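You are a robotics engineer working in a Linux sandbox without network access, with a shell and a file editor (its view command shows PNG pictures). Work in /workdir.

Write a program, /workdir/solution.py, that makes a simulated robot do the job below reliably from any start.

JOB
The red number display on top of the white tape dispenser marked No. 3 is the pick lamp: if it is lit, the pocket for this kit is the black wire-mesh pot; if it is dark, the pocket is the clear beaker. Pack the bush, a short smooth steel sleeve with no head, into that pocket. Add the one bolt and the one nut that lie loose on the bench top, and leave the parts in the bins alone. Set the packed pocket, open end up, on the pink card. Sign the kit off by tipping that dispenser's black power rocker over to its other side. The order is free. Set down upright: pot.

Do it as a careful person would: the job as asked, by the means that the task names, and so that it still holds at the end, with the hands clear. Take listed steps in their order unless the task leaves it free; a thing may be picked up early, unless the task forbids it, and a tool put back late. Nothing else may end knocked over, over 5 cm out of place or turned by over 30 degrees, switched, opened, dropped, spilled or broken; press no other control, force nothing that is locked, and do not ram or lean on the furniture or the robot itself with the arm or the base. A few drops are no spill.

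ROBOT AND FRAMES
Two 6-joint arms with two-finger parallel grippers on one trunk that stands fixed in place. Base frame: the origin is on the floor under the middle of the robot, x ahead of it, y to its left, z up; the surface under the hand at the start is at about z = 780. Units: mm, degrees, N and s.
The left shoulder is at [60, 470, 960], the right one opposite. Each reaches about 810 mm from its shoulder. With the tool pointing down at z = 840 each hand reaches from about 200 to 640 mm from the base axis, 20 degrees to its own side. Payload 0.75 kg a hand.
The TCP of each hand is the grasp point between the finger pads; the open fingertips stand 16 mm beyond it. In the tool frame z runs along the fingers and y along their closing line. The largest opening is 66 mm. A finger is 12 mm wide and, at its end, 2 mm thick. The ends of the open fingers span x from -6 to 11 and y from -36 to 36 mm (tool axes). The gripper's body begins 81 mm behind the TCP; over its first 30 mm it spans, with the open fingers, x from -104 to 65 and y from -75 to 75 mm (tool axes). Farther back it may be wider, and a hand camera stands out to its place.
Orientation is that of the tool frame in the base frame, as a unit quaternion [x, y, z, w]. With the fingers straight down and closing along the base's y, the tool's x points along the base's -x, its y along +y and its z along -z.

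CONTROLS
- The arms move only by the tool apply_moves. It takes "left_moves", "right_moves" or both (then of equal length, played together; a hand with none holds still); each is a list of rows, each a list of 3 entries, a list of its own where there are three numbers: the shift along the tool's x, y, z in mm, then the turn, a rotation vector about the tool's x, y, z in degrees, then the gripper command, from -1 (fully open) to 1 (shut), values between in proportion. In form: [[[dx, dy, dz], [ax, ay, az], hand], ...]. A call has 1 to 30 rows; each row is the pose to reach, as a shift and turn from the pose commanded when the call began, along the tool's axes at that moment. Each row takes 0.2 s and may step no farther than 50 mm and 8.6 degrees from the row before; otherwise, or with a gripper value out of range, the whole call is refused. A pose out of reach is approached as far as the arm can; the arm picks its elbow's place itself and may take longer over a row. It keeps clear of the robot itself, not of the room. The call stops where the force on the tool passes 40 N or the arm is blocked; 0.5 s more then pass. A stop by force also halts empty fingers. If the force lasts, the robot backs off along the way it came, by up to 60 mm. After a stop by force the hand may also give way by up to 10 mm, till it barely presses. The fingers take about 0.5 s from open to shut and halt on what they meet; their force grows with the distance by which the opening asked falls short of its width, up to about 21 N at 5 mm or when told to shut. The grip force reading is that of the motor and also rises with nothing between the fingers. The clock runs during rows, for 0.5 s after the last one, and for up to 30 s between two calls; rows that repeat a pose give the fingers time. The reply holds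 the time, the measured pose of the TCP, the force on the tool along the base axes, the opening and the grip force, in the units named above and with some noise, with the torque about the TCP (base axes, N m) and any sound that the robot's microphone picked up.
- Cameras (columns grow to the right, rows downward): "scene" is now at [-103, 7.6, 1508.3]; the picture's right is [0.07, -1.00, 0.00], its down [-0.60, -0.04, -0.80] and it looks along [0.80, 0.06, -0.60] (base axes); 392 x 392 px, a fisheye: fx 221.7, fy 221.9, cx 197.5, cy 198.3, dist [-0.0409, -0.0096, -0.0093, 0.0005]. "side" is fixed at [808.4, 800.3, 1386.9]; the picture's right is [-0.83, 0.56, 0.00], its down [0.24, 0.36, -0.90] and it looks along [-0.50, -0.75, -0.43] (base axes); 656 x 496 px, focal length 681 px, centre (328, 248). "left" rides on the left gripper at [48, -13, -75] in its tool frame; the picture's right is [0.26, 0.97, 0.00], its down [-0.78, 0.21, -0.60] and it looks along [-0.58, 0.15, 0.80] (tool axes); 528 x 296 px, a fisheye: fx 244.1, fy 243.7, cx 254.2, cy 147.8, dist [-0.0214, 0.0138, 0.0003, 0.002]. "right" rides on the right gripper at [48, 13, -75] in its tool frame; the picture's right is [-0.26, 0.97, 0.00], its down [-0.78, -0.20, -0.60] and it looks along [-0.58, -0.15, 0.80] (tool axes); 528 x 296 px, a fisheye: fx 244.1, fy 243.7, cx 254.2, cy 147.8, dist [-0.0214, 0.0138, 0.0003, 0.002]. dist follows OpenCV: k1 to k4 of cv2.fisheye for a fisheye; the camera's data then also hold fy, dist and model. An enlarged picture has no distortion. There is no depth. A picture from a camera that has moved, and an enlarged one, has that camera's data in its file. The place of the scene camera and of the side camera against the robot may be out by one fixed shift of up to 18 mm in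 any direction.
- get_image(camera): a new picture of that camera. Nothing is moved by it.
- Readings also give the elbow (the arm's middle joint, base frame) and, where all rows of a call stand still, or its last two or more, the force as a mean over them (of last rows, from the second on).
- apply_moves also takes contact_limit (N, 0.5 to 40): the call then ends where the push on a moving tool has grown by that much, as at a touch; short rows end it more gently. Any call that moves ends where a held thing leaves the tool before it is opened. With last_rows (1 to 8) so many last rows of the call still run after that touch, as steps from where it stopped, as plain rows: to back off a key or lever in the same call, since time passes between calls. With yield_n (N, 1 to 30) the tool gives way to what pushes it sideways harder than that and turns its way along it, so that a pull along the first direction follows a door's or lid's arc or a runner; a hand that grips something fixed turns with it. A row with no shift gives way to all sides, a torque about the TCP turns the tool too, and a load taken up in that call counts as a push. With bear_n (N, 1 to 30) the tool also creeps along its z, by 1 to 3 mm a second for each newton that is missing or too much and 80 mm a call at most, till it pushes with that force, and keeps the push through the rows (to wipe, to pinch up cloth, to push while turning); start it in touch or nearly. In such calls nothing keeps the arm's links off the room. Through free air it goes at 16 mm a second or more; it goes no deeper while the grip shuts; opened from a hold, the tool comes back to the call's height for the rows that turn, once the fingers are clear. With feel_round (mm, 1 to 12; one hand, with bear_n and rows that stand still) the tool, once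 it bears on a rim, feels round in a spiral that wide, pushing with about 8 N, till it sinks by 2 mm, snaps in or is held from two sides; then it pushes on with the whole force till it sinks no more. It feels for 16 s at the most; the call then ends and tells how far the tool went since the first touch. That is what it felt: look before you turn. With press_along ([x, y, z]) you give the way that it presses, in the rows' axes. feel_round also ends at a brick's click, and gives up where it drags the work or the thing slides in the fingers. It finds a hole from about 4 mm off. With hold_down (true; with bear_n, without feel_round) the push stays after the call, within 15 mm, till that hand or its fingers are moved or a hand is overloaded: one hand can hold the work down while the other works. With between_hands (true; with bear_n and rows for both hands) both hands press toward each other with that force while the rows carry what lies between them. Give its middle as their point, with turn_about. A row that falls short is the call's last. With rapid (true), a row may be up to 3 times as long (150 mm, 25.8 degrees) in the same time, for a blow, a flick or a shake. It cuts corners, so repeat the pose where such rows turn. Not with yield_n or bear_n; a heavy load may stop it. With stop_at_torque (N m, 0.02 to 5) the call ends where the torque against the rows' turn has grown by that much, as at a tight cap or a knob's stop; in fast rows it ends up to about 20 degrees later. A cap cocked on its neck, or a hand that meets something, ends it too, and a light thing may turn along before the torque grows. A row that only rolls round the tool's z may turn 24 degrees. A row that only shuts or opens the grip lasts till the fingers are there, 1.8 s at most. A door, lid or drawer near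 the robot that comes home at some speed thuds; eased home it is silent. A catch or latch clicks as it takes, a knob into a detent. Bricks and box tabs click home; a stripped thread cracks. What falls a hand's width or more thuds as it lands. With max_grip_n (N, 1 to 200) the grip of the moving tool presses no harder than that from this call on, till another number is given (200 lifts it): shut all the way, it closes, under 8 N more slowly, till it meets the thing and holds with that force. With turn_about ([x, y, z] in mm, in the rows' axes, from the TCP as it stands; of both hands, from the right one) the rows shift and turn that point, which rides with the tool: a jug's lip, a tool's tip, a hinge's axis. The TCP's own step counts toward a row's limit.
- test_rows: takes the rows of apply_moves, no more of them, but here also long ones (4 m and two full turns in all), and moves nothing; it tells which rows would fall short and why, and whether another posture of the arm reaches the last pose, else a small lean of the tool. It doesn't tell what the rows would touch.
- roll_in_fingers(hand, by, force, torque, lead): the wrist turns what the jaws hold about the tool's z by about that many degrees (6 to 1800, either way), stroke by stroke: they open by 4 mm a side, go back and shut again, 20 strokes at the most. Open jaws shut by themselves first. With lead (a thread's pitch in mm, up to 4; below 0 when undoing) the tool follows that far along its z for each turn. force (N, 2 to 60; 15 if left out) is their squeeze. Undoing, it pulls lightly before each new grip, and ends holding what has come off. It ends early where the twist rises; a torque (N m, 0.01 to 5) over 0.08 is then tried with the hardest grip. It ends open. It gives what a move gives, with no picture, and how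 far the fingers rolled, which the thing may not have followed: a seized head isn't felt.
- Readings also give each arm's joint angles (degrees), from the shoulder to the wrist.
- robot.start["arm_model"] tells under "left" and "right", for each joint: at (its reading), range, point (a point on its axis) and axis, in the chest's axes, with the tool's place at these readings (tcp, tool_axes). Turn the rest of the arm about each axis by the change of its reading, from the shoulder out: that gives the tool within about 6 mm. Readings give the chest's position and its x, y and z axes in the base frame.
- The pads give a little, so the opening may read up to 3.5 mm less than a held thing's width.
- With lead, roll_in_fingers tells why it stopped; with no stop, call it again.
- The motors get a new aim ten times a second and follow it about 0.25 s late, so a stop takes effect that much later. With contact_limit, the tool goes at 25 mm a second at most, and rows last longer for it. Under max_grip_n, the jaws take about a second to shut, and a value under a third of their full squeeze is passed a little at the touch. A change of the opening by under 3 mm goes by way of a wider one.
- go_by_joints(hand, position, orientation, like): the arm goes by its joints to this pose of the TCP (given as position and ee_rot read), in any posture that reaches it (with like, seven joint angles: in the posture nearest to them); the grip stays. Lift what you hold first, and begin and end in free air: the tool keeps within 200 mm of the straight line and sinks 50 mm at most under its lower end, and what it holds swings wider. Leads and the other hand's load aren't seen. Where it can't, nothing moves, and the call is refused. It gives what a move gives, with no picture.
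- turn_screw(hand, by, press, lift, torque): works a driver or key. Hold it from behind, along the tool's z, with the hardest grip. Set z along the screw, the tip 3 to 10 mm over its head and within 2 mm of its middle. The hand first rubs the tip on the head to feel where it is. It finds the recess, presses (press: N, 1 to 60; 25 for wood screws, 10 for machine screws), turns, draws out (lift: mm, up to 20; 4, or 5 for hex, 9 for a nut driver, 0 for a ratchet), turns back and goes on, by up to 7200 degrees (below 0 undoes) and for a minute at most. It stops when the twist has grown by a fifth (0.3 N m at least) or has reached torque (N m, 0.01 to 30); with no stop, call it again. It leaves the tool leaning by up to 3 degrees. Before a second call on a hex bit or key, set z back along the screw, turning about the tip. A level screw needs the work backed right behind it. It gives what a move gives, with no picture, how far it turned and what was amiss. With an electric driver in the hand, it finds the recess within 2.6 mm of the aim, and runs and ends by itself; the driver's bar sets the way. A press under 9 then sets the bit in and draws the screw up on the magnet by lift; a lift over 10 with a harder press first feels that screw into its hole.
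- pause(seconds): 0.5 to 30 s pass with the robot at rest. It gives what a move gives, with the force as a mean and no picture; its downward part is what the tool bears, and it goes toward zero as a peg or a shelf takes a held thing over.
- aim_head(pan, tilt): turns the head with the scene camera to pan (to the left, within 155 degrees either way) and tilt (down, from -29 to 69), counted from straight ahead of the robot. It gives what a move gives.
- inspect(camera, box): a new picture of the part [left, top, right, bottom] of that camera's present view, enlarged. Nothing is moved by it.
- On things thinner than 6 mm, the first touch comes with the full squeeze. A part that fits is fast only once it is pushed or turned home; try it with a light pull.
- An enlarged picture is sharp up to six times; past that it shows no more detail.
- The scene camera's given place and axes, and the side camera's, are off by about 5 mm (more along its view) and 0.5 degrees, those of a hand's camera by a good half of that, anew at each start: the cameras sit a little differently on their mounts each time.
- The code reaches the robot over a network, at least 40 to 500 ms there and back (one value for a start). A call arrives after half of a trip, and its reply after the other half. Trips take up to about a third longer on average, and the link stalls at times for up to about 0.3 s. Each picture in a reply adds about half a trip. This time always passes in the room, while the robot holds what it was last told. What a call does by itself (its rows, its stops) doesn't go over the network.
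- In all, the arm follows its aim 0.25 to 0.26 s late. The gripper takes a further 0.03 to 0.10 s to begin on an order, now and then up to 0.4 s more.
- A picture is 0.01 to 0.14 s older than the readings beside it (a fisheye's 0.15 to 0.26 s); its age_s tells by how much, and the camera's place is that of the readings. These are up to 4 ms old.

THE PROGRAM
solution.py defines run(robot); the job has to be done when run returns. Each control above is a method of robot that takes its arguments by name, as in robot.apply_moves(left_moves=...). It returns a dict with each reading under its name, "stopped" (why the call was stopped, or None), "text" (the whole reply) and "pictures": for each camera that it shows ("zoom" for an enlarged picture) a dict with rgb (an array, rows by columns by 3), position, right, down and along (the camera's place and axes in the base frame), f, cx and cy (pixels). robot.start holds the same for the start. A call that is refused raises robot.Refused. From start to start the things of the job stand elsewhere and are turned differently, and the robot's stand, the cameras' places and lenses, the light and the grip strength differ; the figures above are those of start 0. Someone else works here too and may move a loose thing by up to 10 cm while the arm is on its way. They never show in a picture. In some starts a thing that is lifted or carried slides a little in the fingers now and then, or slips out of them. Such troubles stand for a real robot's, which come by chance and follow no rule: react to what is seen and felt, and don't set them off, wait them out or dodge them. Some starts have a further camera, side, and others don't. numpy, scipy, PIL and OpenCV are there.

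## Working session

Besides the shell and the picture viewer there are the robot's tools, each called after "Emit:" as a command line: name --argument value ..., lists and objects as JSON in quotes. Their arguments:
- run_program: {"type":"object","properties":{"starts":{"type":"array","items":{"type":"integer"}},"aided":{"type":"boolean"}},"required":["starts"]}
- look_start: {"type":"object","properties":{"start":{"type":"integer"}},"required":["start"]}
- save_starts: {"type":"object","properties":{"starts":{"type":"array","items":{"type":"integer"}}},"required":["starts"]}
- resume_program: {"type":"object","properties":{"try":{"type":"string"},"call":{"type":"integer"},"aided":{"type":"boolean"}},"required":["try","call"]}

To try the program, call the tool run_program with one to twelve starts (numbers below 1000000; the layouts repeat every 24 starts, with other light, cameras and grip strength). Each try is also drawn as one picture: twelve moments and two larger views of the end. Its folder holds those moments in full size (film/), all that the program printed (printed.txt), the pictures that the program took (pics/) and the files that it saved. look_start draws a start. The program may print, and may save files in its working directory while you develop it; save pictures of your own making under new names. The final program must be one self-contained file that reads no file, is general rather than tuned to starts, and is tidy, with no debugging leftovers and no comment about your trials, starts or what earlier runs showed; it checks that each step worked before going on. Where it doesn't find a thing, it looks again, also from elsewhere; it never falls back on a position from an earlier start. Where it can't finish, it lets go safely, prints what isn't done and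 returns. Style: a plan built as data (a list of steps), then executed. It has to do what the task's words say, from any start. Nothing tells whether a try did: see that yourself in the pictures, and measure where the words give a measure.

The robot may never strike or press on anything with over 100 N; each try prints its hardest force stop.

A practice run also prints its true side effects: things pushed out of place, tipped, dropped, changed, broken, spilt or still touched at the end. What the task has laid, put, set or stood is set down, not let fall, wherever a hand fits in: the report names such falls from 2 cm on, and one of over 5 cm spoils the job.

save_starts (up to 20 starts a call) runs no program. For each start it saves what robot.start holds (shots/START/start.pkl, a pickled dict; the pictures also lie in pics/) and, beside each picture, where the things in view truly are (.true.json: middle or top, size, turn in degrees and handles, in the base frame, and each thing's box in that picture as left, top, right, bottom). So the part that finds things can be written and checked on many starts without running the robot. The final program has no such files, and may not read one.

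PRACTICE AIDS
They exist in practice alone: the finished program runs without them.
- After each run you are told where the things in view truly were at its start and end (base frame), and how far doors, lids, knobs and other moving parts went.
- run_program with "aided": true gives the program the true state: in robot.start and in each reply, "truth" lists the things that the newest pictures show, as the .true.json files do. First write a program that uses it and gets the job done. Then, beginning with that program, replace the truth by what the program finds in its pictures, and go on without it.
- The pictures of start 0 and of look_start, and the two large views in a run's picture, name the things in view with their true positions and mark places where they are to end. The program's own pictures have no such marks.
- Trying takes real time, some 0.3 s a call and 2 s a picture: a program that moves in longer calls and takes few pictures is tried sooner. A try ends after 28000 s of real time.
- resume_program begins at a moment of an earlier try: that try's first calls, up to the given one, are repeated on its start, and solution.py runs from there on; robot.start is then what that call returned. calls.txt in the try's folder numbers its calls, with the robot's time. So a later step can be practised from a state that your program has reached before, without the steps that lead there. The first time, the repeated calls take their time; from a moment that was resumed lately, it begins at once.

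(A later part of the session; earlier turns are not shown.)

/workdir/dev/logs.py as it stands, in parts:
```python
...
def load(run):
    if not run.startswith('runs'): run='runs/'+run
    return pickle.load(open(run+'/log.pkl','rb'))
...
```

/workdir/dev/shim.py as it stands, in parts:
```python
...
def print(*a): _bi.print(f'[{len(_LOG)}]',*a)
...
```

Emit:
run_program --starts '[24,25,26]' --aided true

```text
start 24: the program ran to its end; ended at 104 s after 111 calls; force stops 2, the hardest at 43 N; side effects: none; picture: runs/007_start24/film.png
truly, at the start (base frame, mm): steel spacer middle [409.0, -343.0, 785.0], turned -24.0 degrees; pen pot middle [519.0, -233.0, 829.0], turned -28.0 degrees; bolt middle [330.0, -247.0, 789.0], turned 177.0 degrees; nut middle [343.0, -285.0, 784.0], turned 41.0 degrees; index card middle [402.0, -73.0, 781.0], turned -80.0 degrees; third dispenser power switch middle [698.0, 279.0, 939.0], turned to 7.0 degrees (shut -7.0, open 7.0)
truly, at the end (base frame, mm): steel spacer middle [525.0, -241.0, 789.0], turned -157.0 degrees; pen pot middle [521.0, -235.0, 829.0], turned -29.0 degrees; bolt middle [320.0, -263.0, 788.0], turned 170.0 degrees; nut middle [515.0, -225.0, 788.0], turned -91.0 degrees; index card middle [402.0, -73.0, 781.0], turned -80.0 degrees; third dispenser power switch middle [698.0, 279.0, 939.0], turned to 7.0 degrees (shut -7.0, open 7.0); lab beaker middle [493.0, -469.0, 827.0], turned -90.0 degrees
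truly, parts that move: third dispenser power switch turns from -7 (shut) to 7 (open) degrees: 7 at the start, 7 to 7 on the way, 7 at the end; pressure roller wheel turns from 0 (shut) to 360 (open) degrees: 1.3 at the start, 1.3 to 1.3 on the way, 1.3 at the end; third dispenser mode switch turns from -7 (shut) to 7 (open) degrees: -7 at the start, -7 to -7 on the way, -7 at the end; third dispenser reel hub turns from 0 (shut) to 360 (open) degrees: 0 at the start, 0 to 0 on the way, 0 at the end; third dispenser feed key slides from 0 (shut) to 2 (open) mm: -0 at the start, -0 to -0 on the way, -0 at the end; third dispenser tab length key slides from 0 (shut) to 2 (open) mm: -0 at the start, -0 to -0 on the way, -0 at the end; third dispenser short length key slides from 0 (shut) to 2 (open) mm: -0 at the start, -0 to -0 on the way, -0 at the end; third dispenser long length key slides from 0 (shut) to 2 (open) mm: -0 at the start, -0 to -0 on the way, -0 at the end
[35] steel spacer right [ 409.  -343.   780.   -24.     9.1   -4.1] 34.0 cost 3 touch True [ 1.9  0.4  1.6 -0.2  0.5 -0. ] [ 1.3  1.7 21.2]
[64]    held 18.4 9.4 14.5 [ 0.9  0.4  1.7 -0.1  0.2 -0.1] [879.0, 898.0] -> [782.0, 796.0] [519.0, -233.0, 829.0] 0
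[82] bolt right [ 330. -247.  780.   -3.    0.    0.] 34.0 cost 19 touch True [ 1.3  0.8 -1.  -0.1  0.5  0.2] [ 0.5 -1.  30.1]
[90]     the right arm was stopped: stopped in row 7 (right hand): the held thing left the tool; the commanded pose is now the measured one 0.0 {'name': 'bolt', 'centre': [330.0, -254.0, 789.0], 'size': [58.0, 20.0, 17.0], 'yaw': 167.0, 'tilt': 0, 'foot_top_z': [780.0, 797.0]}
[105] nut right [ 343.  -285.   780.   -79.    -1.9    9.8] 40.0 cost 19 touch True [ 1.6  0.2 -0.4 -0.1  0.5  0.4] [-6.2 -6.9 36.7]
[129]    held 15.3 15.2 20.3 [-1.5  0.2 -4.4 -0.2 -0.2  0.3] [836.0, 849.0] -> [784.0, 792.0] [521.0, -235.0, 829.0] 0

start 25: the program crashed; ended at 111 s after 73 calls; force stops 0; side effects: none; picture: runs/007_start25/film.png
truly, at the start (base frame, mm): steel spacer middle [418.0, -187.0, 785.0], turned 88.0 degrees; pen pot middle [470.0, 14.0, 829.0], turned 67.0 degrees; bolt middle [422.0, -82.0, 789.0], turned -89.0 degrees; nut middle [531.0, -115.0, 784.0], turned 105.0 degrees; index card middle [342.0, 181.0, 781.0], turned -68.0 degrees; third dispenser power switch middle [698.0, 229.0, 939.0], turned to 7.0 degrees (shut -7.0, open 7.0); lab beaker middle [493.0, -228.0, 827.0], turned -90.0 degrees
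truly, at the end (base frame, mm): steel spacer middle [422.0, -188.0, 785.0], turned 93.0 degrees; pen pot middle [470.0, 14.0, 829.0], turned 67.0 degrees; bolt middle [423.0, -79.0, 789.0], turned -85.0 degrees; nut middle [529.0, -113.0, 784.0], turned 109.0 degrees; index card middle [342.0, 181.0, 781.0], turned -68.0 degrees; third dispenser power switch middle [698.0, 229.0, 939.0], turned to 7.0 degrees (shut -7.0, open 7.0); third dispenser feed key middle [698.0, 204.0, 936.0], slid to -0.0 (shut 0.0, open 2.0); third dispenser tab length key middle [698.0, 185.0, 936.0], slid to -0.0 (shut 0.0, open 2.0); third dispenser short length key middle [698.0, 166.0, 936.0], slid to -0.0 (shut 0.0, open 2.0); third dispenser long length key middle [698.0, 147.0, 936.0], slid to -0.0 (shut 0.0, open 2.0); third dispenser roller knob middle [756.0, 226.0, 946.0], turned to 70.0 degrees (shut -70.0, open 70.0); third dispenser mode switch middle [698.0, 92.0, 939.0], turned to -7.0 degrees (shut -7.0, open 7.0); third tape dispenser middle [740.0, 152.0, 857.0], turned 180.0 degrees; third dispenser reel hub middle [750.0, 68.0, 910.0], turned to 0.0 degrees (shut 0.0, open 360.0); tape roll middle [757.0, 68.0, 909.0], turned 180.0 degrees; third dispenser cord middle [974.0, 41.0, 789.0]
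truly, parts that move: third dispenser power switch turns from -7 (shut) to 7 (open) degrees: 7 at the start, 7 to 7 on the way, 7 at the end; pressure roller wheel turns from 0 (shut) to 360 (open) degrees: 1.3 at the start, 1.3 to 1.3 on the way, 1.3 at the end; third dispenser mode switch turns from -7 (shut) to 7 (open) degrees: -7 at the start, -7 to -7 on the way, -7 at the end; third dispenser reel hub turns from 0 (shut) to 360 (open) degrees: 0 at the start, 0 to 0 on the way, 0 at the end; third dispenser long length key slides from 0 (shut) to 2 (open) mm: -0 at the start, -0 to -0 on the way, -0 at the end; third dispenser short length key slides from 0 (shut) to 2 (open) mm: -0 at the start, -0 to -0 on the way, -0 at the end; third dispenser tab length key slides from 0 (shut) to 2 (open) mm: -0 at the start, -0 to -0 on the way, -0 at the end; third dispenser feed key slides from 0 (shut) to 2 (open) mm: -0 at the start, -0 to -0 on the way, -0 at the end
[36] steel spacer right [ 418. -187.  780.  -92.   -1.  -30.] 34.0 cost 11 touch True [0.6 2.5 0.6 0.3 0.5 0.4] [ 1.3  2.5 10.3]
[43]    held 9.8
[61] bolt right [422.  -82.  780.   91.   -0.2  10. ] 34.0 cost 5 touch True [-0.4 -0.9  5.   0.1 -0.4 -0.1] [-14.4 -15.9  11.3]
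[68]    held 8.5
[83] nut right [ 531.  -115.   780.    45.     7.1    7.1] 40.0 cost 2 touch True [ 0.3 -0.1  4.6  0.2  0.3  0.1] [-25.4 -18.8   9.7]
[90]    held 15.0
Traceback (most recent call last):
  File "solution.py", line 414, in run
    try: _run(_Logged(robot))
         ~~~~^^^^^^^^^^^^^^^^
  File "solution.py", line 392, in run
    B.move(shifted(p,(-90,0,130))); hp(B,'sw far'); B.settle(shifted(p,(-35,0,60))); hp(B,'sw mid'); B.settle(shifted(p,(-8,0,22))); hp(B,'sw near'); hp(B,'sw nearz',[170,0,350,180])
                                                                                                     ~~~~~~~~^^^^^^^^^^^^^^^^^^^^^^
  File "solution.py", line 238, in settle
    self.move(pose, step=step)
    ~~~~~~~~~^^^^^^^^^^^^^^^^^
  File "solution.py", line 231, in move
    stopped = self.play(self.commands_through(poses, step))
  File "solution.py", line 222, in play
    reply = self.robot.apply_moves(**{self.side + "_moves": rows}, **options)
  File "solution.py", line 408, in call
    r=getattr(s._r,name)(**k); s._add(name,k,r); return r
Refused: row 1 steps farther than a row can; nothing moved

start 26: the program ran to its end; ended at 127 s after 117 calls; force stops 1, the hardest at 40 N; side effects: none; picture: runs/007_start26/film.png
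truly, at the start (base frame, mm): steel spacer middle [396.0, -438.0, 785.0], turned -20.0 degrees; pen pot middle [459.0, -219.0, 829.0], turned -10.0 degrees; bolt middle [339.0, -264.0, 789.0], turned -107.0 degrees; nut middle [373.0, -353.0, 784.0], turned -23.0 degrees; index card middle [441.0, -29.0, 781.0], turned 96.0 degrees; third dispenser power switch middle [648.0, 229.0, 939.0], turned to 7.0 degrees (shut -7.0, open 7.0)
truly, at the end (base frame, mm): steel spacer middle [474.0, -229.0, 789.0], turned 178.0 degrees; pen pot middle [465.0, -222.0, 829.0], turned -12.0 degrees; bolt middle [465.0, -215.0, 793.0], turned -173.0 degrees; nut middle [468.0, -246.0, 792.0], turned -176.0 degrees; index card middle [441.0, -29.0, 781.0], turned 96.0 degrees; third dispenser power switch middle [648.0, 229.0, 939.0], turned to 7.0 degrees (shut -7.0, open 7.0); lab beaker middle [443.0, -500.0, 827.0], turned -90.0 degrees
truly, parts that move: third dispenser power switch turns from -7 (shut) to 7 (open) degrees: 7 at the start, 7 to 7 on the way, 7 at the end; pressure roller wheel turns from 0 (shut) to 360 (open) degrees: 1.3 at the start, 1.3 to 1.3 on the way, 1.3 at the end; third dispenser mode switch turns from -7 (shut) to 7 (open) degrees: -7 at the start, -7 to -7 on the way, -7 at the end; third dispenser reel hub turns from 0 (shut) to 360 (open) degrees: 0 at the start, 0 to 0 on the way, 0 at the end; third dispenser long length key slides from 0 (shut) to 2 (open) mm: -0 at the start, -0 to -0 on the way, -0 at the end; third dispenser short length key slides from 0 (shut) to 2 (open) mm: -0 at the start, -0 to -0 on the way, -0 at the end; third dispenser feed key slides from 0 (shut) to 2 (open) mm: -0 at the start, -0 to -0 on the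 way, -0 at the end; third dispenser tab length key slides from 0 (shut) to 2 (open) mm: -0 at the start, -0 to -0 on the way, -0 at the end
[35] steel spacer right [ 396.  -438.   780.   -20.    18.8   -6.8] 34.0 cost 5 touch True [ 2.6  0.9  3.2  0.3  0.9 -0.1] [-24.2   1.7  28.1]
[60]    held 8.5 8.4 13.4 [-0.3  0.3 -3.2  0.1  0.2 -0.2] [872.0, 894.0] -> [782.0, 796.0] [459.0, -219.0, 829.0] 0
[77] bolt right [ 339.  -264.   780.    73.     2.9    9.6] 34.0 cost 3 touch True [ 0.2 -0.7  0.9 -0.1 -0.   0. ] [ -9.4 -10.   27.1]
[101]    held 8.6 8.6 13.4 [-0.6 -0.1  0.1  0.2 -0.3  0.2] [829.0, 858.0] -> [784.0, 801.0] [461.0, -220.0, 829.0] 0
[120] nut right [ 373. -353.  780.  -23.    0.    0.] 40.0 cost 1 touch True [ 1.7  1.3 -0.5 -0.3  1.   0.2] [ 0.2  1.8 31.5]
[145]    held 26.9 15.6 20.5 [ 0.7  0.4 -0.8 -0.1 -0.2 -0.2] [842.0, 851.0] -> [780.0, 804.0] [465.0, -222.0, 829.0] 0
```

```bash
cd /workdir; ls; ls src dev runs; cat src/10_head.py src/15_things.py src/40_arm.py
```

```text
dev
pics
runs
shots
solution.py
src
start0
view
dev:
arm0.py
lib.py
logs.py
mont.py
probe3.py
probe4.py
shim.py
showlog.py

runs:
003_start0
004_start11
004_start3
004_start9
005_start3
006_start9
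007_start24
007_start25
007_start26

src:
10_head.py
15_things.py
40_arm.py
50_plan.py
"""Pack a bush, a bolt and a nut into the pocket that the pick lamp names, set the pocket
on the pink card and tip the tape dispenser's power rocker.

The head camera surveys the bench, a plan is built from what it shows as a list of steps,
and the steps are carried out under the eye of the hand cameras. Each step checks its own
result; after a failed step, and after the last one, the bench is surveyed anew.

Units are mm, degrees and N. A pose is the array [x, y, z, yaw, lean x, lean y]: the point
between the fingertips, the hand's turn about the vertical, and the angles by which the
fingers point away from straight down.
"""
from collections import namedtuple
from functools import lru_cache

import cv2
import numpy as np
from scipy import ndimage, optimize
from scipy.spatial.transform import Rotation

BENCH = 780.0
SIDES = ("right", "left")


class Setback(Exception):
    """A step did not work out, so the bench has to be surveyed again."""


def heading(degrees):
    angle = np.radians(degrees)
    return np.stack([np.cos(angle), np.sin(angle)], axis=-1)


def bearing(vector):
    return float(np.degrees(np.arctan2(vector[1], vector[0])))


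def wrapped(degrees, period=360.0):
    return (degrees + period / 2) % period - period / 2


def distance(a, b):
    return float(np.hypot(a[0] - b[0], a[1] - b[1]))


# ---------------------------------------------------------------------------- the things

Cup = namedtuple("Cup", "name radius height bore")
POT = Cup("pot", 40.0, 98.0, 36.5)
BEAKER = Cup("beaker", 36.0, 95.0, 33.0)

Kind = namedtuple("Kind", "name length grip height period")
BUSH = Kind("bush", 32.0, 10.0, 11.0, 180.0)
BOLT = Kind("bolt", 58.0, 10.0, 17.0, 360.0)
NUT = Kind("nut", 18.5, 16.0, 8.0, 60.0)
KINDS = (BUSH, BOLT, NUT)

CARD_SIZE = (127.0, 76.0)

Found = namedtuple("Found", "xy yaw score")


# ---------------------------------------------------------------------------- arms

TIP = np.array([3.0, 0.0, 16.0])
FULL_OPENING = 66.0
STRAIGHT_DOWN = np.diag([-1.0, 1.0, -1.0])


def make_pose(xy, z, yaw, lean=(0.0, 0.0)):
    return np.array([xy[0], xy[1], z, yaw, lean[0], lean[1]], dtype=float)


def shifted(pose, shift):
    return pose + np.pad(np.asarray(shift, dtype=float), (0, 6 - len(shift)))


def at_height(pose, z):
    return shifted(pose, (0.0, 0.0, z - pose[2]))


def turn_matrix(vector):
    return cv2.Rodrigues(np.radians(np.asarray(vector, dtype=float)))[0]


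def turn_vector(matrix):
    return Rotation.from_matrix(matrix).as_rotvec(degrees=True)


def tool_axes(pose):
    return turn_matrix((pose[5], -pose[4], 0.0)) @ turn_matrix((0.0, 0.0, pose[3])) @ STRAIGHT_DOWN


def tool_frame(pose):
    axes = tool_axes(pose)
    return pose[:3] - axes @ TIP, axes


class Chain:
    """The kinematics of one arm."""

    JOINTS = [0, 1, 3, 4, 5, 6]
    LONGEST, COMFORTABLE, SHORTEST = 585.0, 560.0, 200.0

    def __init__(self, start, side):
        model = start["arm_model"][side]
        chest, origin = np.array(start["chest axes"]).T, np.array(start["chest position"])
        self.rest = np.array(model["at"])[self.JOINTS]
        self.limits = np.array(model["range"])[self.JOINTS]
        self.points = np.array(model["point"])[self.JOINTS] @ chest.T + origin
        axes = np.array(model["axis"])[self.JOINTS] @ chest.T
        self.axes = axes / np.linalg.norm(axes, axis=1, keepdims=True)
        self.tcp = chest @ model["tcp"] + origin
        self.tool = chest @ Rotation.from_matrix(np.array(model["tool_axes"]).T).as_matrix()
        self.shoulder = self.points[1]
        self.hand_length = float((self.tcp - self.points[4]) @ self.tool[:, 2])

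    def forward(self, joints):
        """The TCP, the tool's axes and the Jacobian at these joint angles."""
        turn, shift, axes, points = np.eye(3), np.zeros(3), [], []
        for axis, point, angle in zip(self.axes, self.points, joints - self.rest):
            axes.append(turn @ axis)
            points.append(turn @ point + shift)
            step = turn_matrix(axis * angle)
            shift, turn = shift + turn @ (point - step @ point), turn @ step
        tcp, axes = turn @ self.tcp + shift, np.array(axes)
        jacobian = np.vstack([np.radians(np.cross(axes, tcp - points)).T, axes.T])
        return tcp, turn @ self.tool, jacobian

    def inverse(self, tcp, axes, joints):
        for _ in range(40):
            now, now_axes, jacobian = self.forward(joints)
            error = np.r_[tcp - now, turn_vector(axes @ now_axes.T)]
            if np.abs(error).max() < 0.01:
                return joints
            step = np.linalg.solve(jacobian.T @ jacobian + 1e-4 * np.eye(6), jacobian.T @ error)
            joints = joints + step * min(1.0, 12.0 / np.abs(step).max())
        raise Setback("a pose is out of the arm's reach")

    def azimuth(self, xy):
        return bearing(np.asarray(xy[:2]) - self.shoulder[:2])

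    def near_yaw(self, yaw, xy):
        """The same turn of the hand, counted so that the wrist stays within its range."""
        return self.azimuth(xy) + wrapped(yaw - self.azimuth(xy))

    def stretch(self, pose):
        tcp, axes = tool_frame(pose)
        return float(np.linalg.norm(tcp - self.hand_length * axes[:, 2] - self.shoulder))

    def reaches(self, pose):
        outward = pose[4:] @ heading(self.azimuth(pose))
        return (self.SHORTEST < self.stretch(pose) < self.LONGEST and outward > -35.0
                and abs(pose[3] - self.azimuth(pose)) < 150.0)

    def eased(self, pose, most=45):
        """The pose, leant outward as far as it takes to spare the arm a full stretch."""
        outward = np.r_[0.0, 0.0, 0.0, 0.0, heading(self.azimuth(pose))]
        for lean in range(most):
            if self.stretch(pose + lean * outward) < self.COMFORTABLE:
                return pose + lean * outward
        return pose + most * outward


class Arm:
    """Moves one arm along straight lines and makes up for the friction in its joints."""

    # How far each joint's command has to lead its angle before the joint gives.
    LEAD_RISING = np.array([0.12, -0.35, -0.10, 0.12, 0.12, 0.15])
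    LEAD_FALLING = np.array([-0.12, -1.80, -0.55, -0.10, -0.18, -0.15])

    def __init__(self, robot, side):
        self.robot, self.side = robot, side
        self.chain = Chain(robot.start, side)
        self.home = make_pose((300.0, self.chain.shoulder[1]), 1135.0, 0.0)
        self.grip = -1.0
        self.read(robot.start)
        self.command = (self.tcp, self.axes)

    def read(self, reply):
        self.tcp = np.array(reply[self.side + "_position"])
        self.axes = Rotation.from_quat(reply[self.side + "_ee_rot"]).as_matrix()
        self.opening = reply[self.side + "_opening"]
        self.force = np.array(reply[self.side + "_ft_force"])
        angles = np.array(reply[self.side + "_joint angles"])[Chain.JOINTS]
        self.joints = self.chain.inverse(self.tcp, self.axes, angles)
        fingers, tip = self.axes[:, 2], self.tcp + self.axes @ TIP
        lean = heading(bearing(fingers)) * np.degrees(np.arccos(np.clip(-fingers[2], -1.0, 1.0)))
        level = turn_matrix((-lean[1], lean[0], 0.0)) @ self.axes
        self.pose = make_pose(tip, tip[2], self.chain.near_yaw(bearing(-level[:, 0]), tip), lean)

    def jump(self, pose):
        """Goes by the joints through free air; the commanded pose is then known exactly."""
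        tcp, axes = tool_frame(pose)
        self.read(self.robot.go_by_joints(
            hand=self.side, position=tcp.tolist(),
            orientation=Rotation.from_matrix(axes).as_quat().tolist()))
        self.command = (tcp, axes)

    def commands_through(self, poses, step):
        joints, last = self.joints, self.pose
        lead = self.chain.inverse(*self.command, joints) - joints
        lowest, highest = np.minimum(lead, self.LEAD_FALLING), np.maximum(lead, self.LEAD_RISING)
        commands = []
        for pose in poses:
            change = pose - last
            count = max(1.0, np.linalg.norm(change[:3]) / step, np.linalg.norm(change[3:]) / 5.0)
            for share in np.linspace(0.0, 1.0, int(np.ceil(count)) + 1)[1:]:
                onward = self.chain.inverse(*tool_frame(last + share * change), joints)
                lead = np.clip(lead + 6.0 * (onward - joints), lowest, highest)
                joints = onward
                commands.append(self.chain.forward(joints + lead)[:2])
            last = pose
        return commands

    def play(self, commands, **options):
        """Sends commanded tool frames as rows; returns why they were stopped, if they were."""
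        for first in range(0, len(commands), 30):
            origin, axes = self.command
            batch = commands[first:first + 30]
            rows = [[(axes.T @ (tcp - origin)).tolist(), turn_vector(axes.T @ turn).tolist(), self.grip]
                    for tcp, turn in batch]
            reply = self.robot.apply_moves(**{self.side + "_moves": rows}, **options)
            self.read(reply)
            if reply["stopped"]:
                self.command = (self.tcp, self.axes)
                return reply["stopped"]
            self.command = batch[-1]
        return None

    def move(self, *poses, step=26.0):
        stopped = self.play(self.commands_through(poses, step))
        if stopped:
            raise Setback(f"the {self.side} arm was stopped: {stopped}")

    def settle(self, pose, within=1.2, step=26.0):
        """Moves to the pose and corrects till the readings agree with it."""
        for _ in range(4):
            self.move(pose, step=step)
            if distance(self.pose, pose) < within and abs(self.pose[2] - pose[2]) < 3.0:
                return

    def touch_down(self, pose, most=12.0, press=3.5):
        """Sinks to the pose and on, until the soft arm trails by `press`; tells if it did."""
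        for depth in np.arange(0.0, most + 0.1, 3.0):
            aim = shifted(pose, (0.0, 0.0, -depth))
            self.move(aim, step=6.0)
            if self.pose[2] - aim[2] > press:
                return True
        return False

    def set_opening(self, opening):
        self.grip = float(np.clip(1.0 - 2.0 * opening / FULL_OPENING, -1.0, 1.0))
        self.play([self.command] * 3)
```

```bash
cd /workdir; cat src/50_plan.py dev/probe4.py dev/shim.py dev/lib.py dev/logs.py
```

```text
# ---------------------------------------------------------------------------- planning

Post = namedtuple("Post", "xy radius top")
Grasp = namedtuple("Grasp", "cost side pose opening")

TRAVEL = BENCH + 145.0
LOOK_BACK = 110.0


@lru_cache(maxsize=None)
def hand_points(side, opening):
    """Points on the outside of a hand, from the point between its fingertips, in tool axes."""
    points = []
    for back in np.r_[0.0:20.0:4.0, 20.0:98.0:8.0]:
        near, far = min(5.3 + 0.17 * back + max(0.0, back - 50.0), 27.0), min(5.3 + 0.37 * back, 31.0)
        inner, outer = opening / 2 + 0.1 * back, opening / 2 + min(1.0 + 0.45 * back, 27.0)
        points += [(x, sign * y, -back) for x in np.linspace(-far, near, 4)
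                   for y in (inner, outer) for sign in (-1, 1)]
    lens = 13.0 if side == "right" else -13.0
    blocks = [((-26, 20), (-76, 76), (-127, -97)),
              ((20, 62), (lens - 11, lens + 11), (-110, -88)),
              ((-140, -60), (-28, 28), (-160, -112)),
              ((-60, 32), (-30, 30), (-200, -108))]
    for block in blocks:
        ticks = [np.linspace(low, high, int((high - low) / 14) + 2) for low, high in block]
        points += np.stack(np.meshgrid(*ticks), axis=-1).reshape(-1, 3).tolist()
    return np.array(points)


def part_posts(kind, found):
    if kind is NUT:
        return [Post(found.xy, 9.5, BENCH + kind.height)]
    spread = kind.length / 2 - 5.0
    return [Post(found.xy + along * heading(found.yaw), 10.0 if kind is BOLT else 6.0, BENCH + kind.height)
            for along in np.linspace(-spread, spread, 5)]


def cup_post(cup, xy):
    return Post(xy, cup.radius, BENCH + cup.height)


def clearance(side, pose, opening, posts, back):
    """The least gap between the hand and the posts or the tall things at the bench's back."""
    points = pose[:3] + hand_points(side, opening) @ tool_axes(pose).T
    gaps = [back - points[:, 0].max()]
    for post in posts:
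        beside = np.linalg.norm(points[:, :2] - post.xy, axis=1) - post.radius
        gaps.append(np.maximum(beside, points[:, 2] - post.top).min())
    return min(gaps)


def look_pose(pose):
    """The pose drawn back along the fingers, from where the hand camera sees the work."""
    fingers = tool_axes(pose)[:, 2]
    return shifted(pose, fingers * LOOK_BACK / fingers[2])


def part_grasp(arm, kind, found, posts, back):
    """The best way for this hand to take the part, or None."""
    chain, best = arm.chain, None
    for turn in np.arange(0.0, 360.0, min(kind.period, 180.0)):
        yaw = chain.near_yaw(found.yaw + turn, found.xy)
        for pitch in (0, 10, -10, 20, -20, 30, -30, 40):
            for roll in (0, 7, -7, 14, -14):
                pose = make_pose(found.xy, BENCH, yaw, pitch * heading(yaw) + roll * heading(yaw + 90))
                cost = (0.2 * abs(pitch) + 0.7 * abs(roll) + 0.03 * abs(yaw - chain.azimuth(found.xy))
                        + 0.2 * max(0.0, chain.stretch(pose) - chain.COMFORTABLE))
                if (best and cost > best.cost) or not chain.reaches(pose):
                    continue
                way = np.linspace(pose, chain.eased(look_pose(pose)), 3)
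                for spare, penalty in ((24.0, 0.0), (14.0, 4.0)):
                    opening = kind.grip + spare
                    gap = min(clearance(arm.side, stage, opening, posts, back) for stage in way)
                    total = cost + penalty + 1.2 * max(0.0, 20.0 - gap)
                    if gap > 1.0 and (best is None or total < best.cost):
                        best = Grasp(total, arm.side, pose, opening)
    return best

np.set_printoptions(precision=1,suppress=True,linewidth=200)
def px(pic,P):
    d=np.asarray(P,float)-pic['position']; x,y,z=d@pic['right'],d@pic['down'],d@pic['along']
    r=np.hypot(x,y); t=np.arctan2(r,z); k=pic['dist']; s=t*(1+k[0]*t*t+k[1]*t**4)/r
    return pic['cx']+pic['f']*x*s,pic['cy']+pic['f']*y*s
NAMES={'steel spacer':BUSH,'bolt':BOLT,'nut':NUT}
def run(robot):
    T={}
    def upd(r): T.update({t['name']:t for t in r['truth']}); return r
    upd(robot.start)
    arms={s:Arm(robot,s) for s in SIDES}
    robot.aim_head(pan=0,tilt=48)
    for a in arms.values(): a.jump(a.home)
    note('overview'); sc=upd(robot.get_image(camera='scene'))['pictures']['scene']
    def sz(tag,P,h=33):
        u,v=px(sc,P); note(tag); return upd(robot.inspect(camera='scene',box=[int(u-h),int(v-h),int(u+h),int(v+h)]))
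    def hp(a,tag,box=None,**k):
        note(tag,pose=a.pose,**k); upd(robot.get_image(camera=a.side) if box is None else robot.inspect(camera=a.side,box=box))
    for y in (260,30,-200,-430): sz('tile',[410,y,790],40)
    sw=np.array(T['third dispenser power switch']['centre']); sz('dispenser',sw-[0,60,0])
    P=lambda n: np.array(T[n]['centre'][:2]); F=lambda n: Found(P(n),T[n]['yaw'],1)
    for a in arms.values(): hp(a,'home')
    left=list(NAMES); drop=iter((880,836,836))
    for name,kind in NAMES.items():
      for attempt in range(2):
        posts=[cup_post(POT,P('pen pot'))]+([cup_post(BEAKER,P('lab beaker'))] if 'lab beaker' in T else [])
        for o in left:
            if o!=name: posts+=part_posts(NAMES[o],F(o))
        gs=[g for g in (part_grasp(a,kind,F(name),posts,sw[0]-20) for a in arms.values()) if g]
        if not gs: print(name,'NO GRASP'); break
        can=lambda a: a.chain.stretch(make_pose(P('pen pot'),885,0))<585
        g=min(gs,key=lambda g:g.cost-30*can(arms[g.side])); A=arms[g.side]
        for o in arms.values():
            if o is not A and distance(o.pose,o.home)>20: o.move(o.home)
        A.set_opening(g.opening); look=A.chain.eased(look_pose(g.pose))
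        A.move(A.chain.eased(at_height(look,TRAVEL+20)),look); hp(A,'look',kind=kind.name); hp(A,'lookz',[130,0,400,200],kind=kind.name)
        if distance(P(name),g.pose)>8: print(name,'moved'); A.move(A.chain.eased(at_height(look,TRAVEL))); continue
        hov=g.pose+(look_pose(g.pose)-g.pose)*0.25
        A.settle(hov); hp(A,'hover',kind=kind.name); hp(A,'hoverz',[170,0,350,180],kind=kind.name)
        if distance(P(name),g.pose)>8: print(name,'moved late'); A.move(look,A.chain.eased(at_height(look,TRAVEL))); continue
        ok=A.touch_down(g.pose); print(name,g.side,g.pose,g.opening,'cost',round(g.cost),'touch',ok,A.pose-g.pose,A.force); hp(A,'touch',kind=kind.name); hp(A,'touchz',[170,0,350,180],kind=kind.name)
        A.set_opening(0); hp(A,'shut',kind=kind.name); w=A.opening
        if not can(A) or w<4:
            print('   held',w); A.set_opening(g.opening); A.move(look,A.chain.eased(at_height(look,TRAVEL))); break
        try:
            A.move(look,A.chain.eased(at_height(look,TRAVEL))); hp(A,'lifted',kind=kind.name); hp(A,'liftedz',[170,0,350,180],kind=kind.name)
            pot=P('pen pot'); q=make_pose(pot,TRAVEL,A.chain.azimuth(pot)); A.settle(A.chain.eased(q)); hp(A,'over',kind=kind.name)
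            if distance(P('pen pot'),pot)>8: print('pot moved'); pot=P('pen pot'); q=make_pose(pot,TRAVEL,A.chain.azimuth(pot)); A.settle(A.chain.eased(q)); hp(A,'over',kind=kind.name)
            A.settle(at_height(q,890)); hp(A,'entry',kind=kind.name)
            z=next(drop)+(6 if kind is NUT else 0); A.move(at_height(q,z),step=8); hp(A,'inside',kind=kind.name); w2=A.opening; t0=T[name]
            A.set_opening(w2+5); hp(A,'released',kind=kind.name); print('   held',w,w2,A.opening,A.pose-at_height(q,z),t0['foot_top_z'],'->',T[name]['foot_top_z'],T['pen pot']['centre'],T['pen pot']['tilt'])
            A.set_opening(3); A.move(A.chain.eased(at_height(q,TRAVEL))); hp(A,'out',kind=kind.name); left.remove(name)
        except Setback as e:
            print('   ',e,A.opening,T[name]); A.move(A.chain.eased(at_height(A.pose,TRAVEL)))
        break
    arms['right'].move(arms['right'].home); B=arms['left']; B.move(B.home)
    B.set_opening(0)
    p=make_pose(sw[:2]+[0,-7],941,0,(40,0))
    B.move(shifted(p,(-90,0,130))); hp(B,'sw far'); B.settle(shifted(p,(-35,0,60))); hp(B,'sw mid'); B.settle(shifted(p,(-8,0,22))); hp(B,'sw near'); hp(B,'sw nearz',[170,0,350,180])
    sz('dispenser',sw-[0,60,0])
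    B.move(shifted(p,(-90,0,130)),B.home)
    for y in (260,30,-200,-430): sz('tile2',[410,y,790],40)


# ---- development shim: logs every call
import pickle as _pk, time as _tm, builtins as _bi, traceback as _tb
_LOG=[]
class _Logged:
    def __init__(s,robot): s._r=robot; s.Refused=robot.Refused; s.start=robot.start; s._add('start',{},robot.start)
    def _add(s,name,k,r):
        r=dict(r); r['pictures']={c:{**p,'rgb':cv2.imencode('.png',p['rgb'])[1]} for c,p in r.get('pictures',{}).items()}
        _LOG.append((name,k,r))
    def __getattr__(s,name):
        def call(**k):
            r=getattr(s._r,name)(**k); s._add(name,k,r); return r
        return call
def note(tag,**k): _LOG.append(('note',{'tag':tag,**k},{}))
def print(*a): _bi.print(f'[{len(_LOG)}]',*a)
_run=run
def run(robot):
    try: _run(_Logged(robot))
    finally: _pk.dump(_LOG,open('log.pkl','wb'))
import numpy as np, cv2, pickle
from scipy.spatial.transform import Rotation as Rot
DOWN=np.diag([-1.,1,-1])
def project(pic,P):
    P=np.asarray(P,float); d=P-pic['position']
    x,y,z=d@pic['right'],d@pic['down'],d@pic['along']
    if pic.get('model')=='fisheye':
        r=np.hypot(x,y); t=np.arctan2(r,z); k=pic['dist']; t2=t*t
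        td=t*(1+t2*(k[0]+t2*(k[1]+t2*(k[2]+t2*k[3]))))
        s=td/np.maximum(r,1e-9)
        return np.stack([pic['cx']+pic['f']*x*s,pic['cy']+pic['fy']*y*s],-1)
    return np.stack([pic['cx']+pic['f']*x/z,pic['cy']+pic['f']*y/z],-1)
def ray(pic,uv):
    uv=np.asarray(uv,float)
    x=(uv[...,0]-pic['cx'])/pic['f']; y=(uv[...,1]-pic['cy'])/pic.get('fy',pic['f'])
    if pic.get('model')=='fisheye':
        td=np.hypot(x,y); t=td.copy(); k=pic['dist']
        for _ in range(12):
            t2=t*t; t=td/(1+t2*(k[0]+t2*(k[1]+t2*(k[2]+t2*k[3]))))
        s=np.sin(t)/np.maximum(td,1e-9); x,y,z=x*s,y*s,np.cos(t)
    else: z=np.ones_like(x)
    d=x[...,None]*pic['right']+y[...,None]*pic['down']+z[...,None]*pic['along']
    return d/np.linalg.norm(d,axis=-1,keepdims=True)
def on_plane(pic,uv,z):
    d=ray(pic,uv); return pic['position']+d*((z-pic['position'][2])/d[...,2])[...,None]
def orient(yaw=0,tilt=0,tdir=0):
    a=np.radians(tdir)
    return Rot.from_rotvec(np.radians(tilt)*np.array([np.sin(a),-np.cos(a),0])).as_matrix()@Rot.from_euler('z',yaw,degrees=True).as_matrix()@DOWN
def quat(R): return Rot.from_matrix(R).as_quat().tolist()
def zoom_box(pic,P,half):
    u,v=project(pic,P); return [int(u-half),int(v-half),int(u+half),int(v+half)]
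def truth_of(r):
    return {t['name']:t for t in r['truth']}
def rect(t,z=None):
    a=np.radians(t['yaw']); u=np.array([np.cos(a),np.sin(a),0]); v=np.array([-np.sin(a),np.cos(a),0])
    c=np.array(t['centre'],float)
    if z is not None: c[2]=z
    return np.array([c+i*u*t['size'][0]/2+j*v*t['size'][1]/2 for i,j in((1,1),(1,-1),(-1,-1),(-1,1))])
def circ(c,r,z,n=48):
    a=np.linspace(0,2*np.pi,n,endpoint=False)
    return np.stack([c[0]+r*np.cos(a),c[1]+r*np.sin(a),0*a+z],1)
def draw(im,pic,P,col=(0,0,255),closed=True,s=1):
    P=np.asarray(P,float); Q=np.vstack([P,P[:1]]) if closed else P
    Q=np.vstack([np.linspace(a,b,6) for a,b in zip(Q[:-1],Q[1:])])
    uv=project(pic,Q)
    cv2.polylines(im,[np.round(((uv+0.5)*s-0.5)*16).astype(np.int32)],False,col,1,cv2.LINE_AA,4)
def draw_truth(im,pic,T,s=1):
    for n in('steel spacer','bolt','nut','index card'):
        if n in T: draw(im,pic,rect(T[n]),s=s)
    if 'pen pot' in T:
        for z in T['pen pot']['foot_top_z']: draw(im,pic,circ(T['pen pot']['centre'],40,z),s=s)
class Kin:
    def __init__(s,start,side):
        m=start['arm_model'][side]; k=[0,1,3,4,5,6]; s.k=k
        C=np.array(start['chest axes']).T; c=np.array(start['chest position'])
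        s.at=np.array(m['at'])[k]; s.range=np.array(m['range'])[k]
        s.point=np.array(m['point'])[k]@C.T+c; a=np.array(m['axis'])[k]@C.T; s.axis=a/np.linalg.norm(a,axis=1,keepdims=True)
        s.tcp=C@m['tcp']+c; s.R=C@Rot.from_matrix(np.array(m['tool_axes']).T).as_matrix()
    def fk(s,q,jac=False):
        R=np.eye(3); t=np.zeros(3); ax=[];pt=[]
        for a,p,d in zip(s.axis,s.point,np.radians(q-s.at)):
            ax.append(R@a); pt.append(R@p+t)
            Q=cv2.Rodrigues(a*d)[0]; t=t+R@(p-Q@p); R=R@Q
        p=R@s.tcp+t
        if not jac: return p,R@s.R
        ax=np.array(ax); return p,R@s.R,np.vstack([np.cross(ax,p-np.array(pt)).T*np.pi/180,ax.T])
    def ik(s,p,R,q):
        q=np.array(q,float)
        for _ in range(30):
            p0,R0,J=s.fk(q,True); e=np.r_[p-p0,Rot.from_matrix(R@R0.T).as_rotvec(degrees=True)]
            if np.abs(e).max()<1e-3: break
            q+=np.clip(np.linalg.solve(J,e),-15,15)
        return q
import pickle, cv2, numpy as np, glob, re
def load(run):
    if not run.startswith('runs'): run='runs/'+run
    return pickle.load(open(run+'/log.pkl','rb'))
def pic_of(r):
    p=dict(list(r['pictures'].values())[0]); p['rgb']=cv2.imdecode(p['rgb'],1); return p
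def tagged(L):
    tag=None; state=None
    for i,(n,k,r) in enumerate(L):
        if n=='note': tag=k
        elif 'left_position' in r: state=r
        if n in('get_image','inspect'): yield i,(tag or {'tag':''}),k,r,state
```

```bash
cd /workdir; cat dev/showlog.py dev/mont.py; python3 - <<'E'
import sys; sys.path.insert(0,'dev')
from logs import *
L=load('007_start24')
for i,(n,k,r) in enumerate(L[:60]):
    if n=='note': print(i,'note',k['tag']); continue
    if n=='apply_moves':
        s='left' if 'left_moves' in k else 'right'
        print(i,n,s,len(k[s+'_moves']),r['time_s'],r[s+'_position'],r[s+'_ft_force'],r[s+'_opening'],r['stopped'])
print(L[3][2]['text'])
print(L[3][2].keys())
E
```

```text
import sys,re; sys.path.insert(0,'dev')
from logs import *; from mont import mont
ims=[];lb=[]
for run in sys.argv[1].split(','):
  for i,t,k,r,s in tagged(load(run)):
    name=f"{i} {t['tag']} {k['camera'][0]}"
    if re.search(sys.argv[2],name): ims.append(pic_of(r)['rgb'][...,::-1]); lb.append(name)
cv2.imwrite(sys.argv[5] if len(sys.argv)>5 else 'view/a.png',mont(ims,int(sys.argv[3]),float(sys.argv[4]),lb))
import sys, cv2, numpy as np
def mont(ims, cols, scale=1.0, labels=None):
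    ims=[cv2.resize(i,None,fx=scale,fy=scale,interpolation=cv2.INTER_CUBIC if scale>1 else cv2.INTER_AREA) if scale!=1 else i.copy() for i in ims]
    h=max(i.shape[0] for i in ims); w=max(i.shape[1] for i in ims)
    rows=(len(ims)+cols-1)//cols
    out=np.zeros((rows*h,cols*w,3),np.uint8)
    for k,i in enumerate(ims):
        if i.ndim==2: i=cv2.cvtColor(i,cv2.COLOR_GRAY2BGR)
        if labels: cv2.putText(i,str(labels[k]),(4,16),0,0.55,(0,255,255),2)
        out[k//cols*h:k//cols*h+i.shape[0],k%cols*w:k%cols*w+i.shape[1]]=i
    return out
if __name__=='__main__':
    out,cols,scale=sys.argv[1],int(sys.argv[2]),float(sys.argv[3])
    fs=sys.argv[4:]
    cv2.imwrite(out,mont([cv2.imread(f) for f in fs],cols,scale,[f.replace('/pics','').replace('.png','')[-22:] for f in fs]))
4 note overview
6 note tile
8 note tile
10 note tile
12 note tile
14 note dispenser
16 note home
18 note home
20 apply_moves right 3 7.3 [305.9, -469.4, 1145.6] [4.6, 1.0, 1.0] 34.0 None
21 apply_moves right 13 10.5 [392.2, -335.1, 908.6] [0.9, -0.3, 5.0] 34.0 None
22 note look
24 note lookz
26 apply_moves right 4 12.4 [403.0, -342.2, 824.3] [0.6, 2.2, 5.4] 34.0 None
27 apply_moves right 1 13.2 [402.2, -343.5, 820.3] [-9.7, -6.2, 3.3] 34.0 None
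28 apply_moves right 1 14.1 [405.7, -340.4, 823.8] [-2.4, -2.1, -8.0] 34.0 None
29 note hover
31 note hoverz
33 apply_moves right 5 16.1 [410.8, -342.8, 798.9] [2.9, 1.7, 5.6] 34.0 None
34 apply_moves right 1 17.0 [410.9, -342.7, 797.9] [1.3, 1.7, 21.2] 34.7 None
35 note touch
37 note touchz
39 apply_moves right 3 18.3 [409.2, -345.7, 798.2] [0.9, 1.2, 0.8] 18.4 stopped in row 1 (right hand): the force on the tool passed its limit at 40 N (the readings are from after the stop); the commanded pose is now the measured one
40 note shut
42 apply_moves right 7 20.6 [391.8, -335.2, 945.5] [0.6, 0.3, -7.9] 9.4 None
43 note lifted
45 note liftedz
47 apply_moves right 11 23.9 [520.1, -229.9, 948.8] [-17.5, -9.5, -4.4] 9.4 None
48 apply_moves right 1 24.7 [523.1, -230.3, 941.5] [-18.7, -9.6, -4.7] 9.4 None
49 apply_moves right 1 25.6 [522.7, -230.8, 940.6] [22.3, 11.5, 1.4] 9.4 None
50 apply_moves right 1 26.4 [522.4, -231.4, 941.0] [14.2, 8.6, -2.9] 9.4 None
51 note over
53 apply_moves right 2 27.6 [521.2, -232.4, 911.3] [2.3, 1.3, 4.3] 9.4 None
54 apply_moves right 1 28.5 [520.4, -231.0, 905.0] [-16.5, -8.7, -2.2] 9.4 None
55 apply_moves right 1 29.3 [522.3, -231.6, 905.7] [-18.0, -8.9, -2.4] 9.4 None
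56 note entry
58 apply_moves right 2 30.5 [523.0, -231.3, 898.5] [2.2, 1.2, 6.1] 9.4 None
59 note inside
time_s: 4.1
left_position: [304.0, 469.9, 1149.1]
left_ee_rot: [-0.001, 1.0, 0.001, -0.005]
left_ft_force: [5.9, -0.9, 7.2]
left_moment: [0.02, 0.37, 0.03]
left_opening: 65.7
left_gripper_force: 0.1
left_joint angles: [0.1, -19.0, 0.0, 92.4, -0.1, 107.3, 0.2]
left_elbow: [20.9, 470.8, 1260.3]
right_position: [306.2, -469.1, 1145.8]
right_ee_rot: [0.001, 1.0, 0.0, -0.01]
right_ft_force: [10.6, 0.9, 8.2]
right_moment: [0.03, 0.31, -0.05]
right_opening: 66.0
right_gripper_force: 0.0
right_joint angles: [0.2, -18.4, 0.0, 92.5, 0.0, 107.1, 0.2]
right_elbow: [22.0, -472.6, 1261.2]
chest position: [0.0, -0.1, 959.9]
chest axes: [[1.0, 0.0, 0.0], [0.0, 1.0, 0.0], [0.0, 0.0, 1.0]]
head pan, tilt: [-0.1, 48.0]
dict_keys(['stopped', 'text', 'time_s', 'left_position', 'left_ee_rot', 'left_ft_force', 'left_moment', 'left_opening', 'left_gripper_force', 'left_joint angles', 'left_elbow', 'right_position', 'right_ee_rot', 'right_ft_force', 'right_moment', 'right_opening', 'right_gripper_force', 'right_joint angles', 'right_elbow', 'chest position', 'chest axes', 'head pan, tilt', 'truth', 'pictures'])
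```

View /workdir/start0/pics/000_side.png

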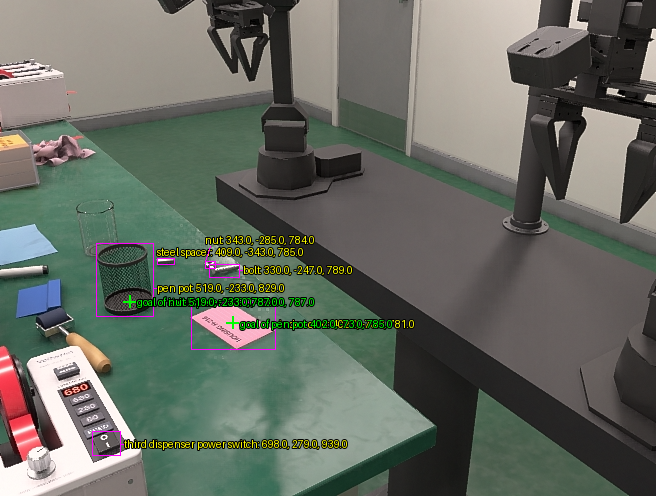

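```bash
cd /workdir; python3 dev/showlog.py 007_start25 '(look|hover|touch|shut|lifted) ' 3 1 view/a.png; python3 dev/showlog.py 007_start24,007_start25,007_start26 'tile ' 4 1 view/b.png
```

```text
(no output)
```

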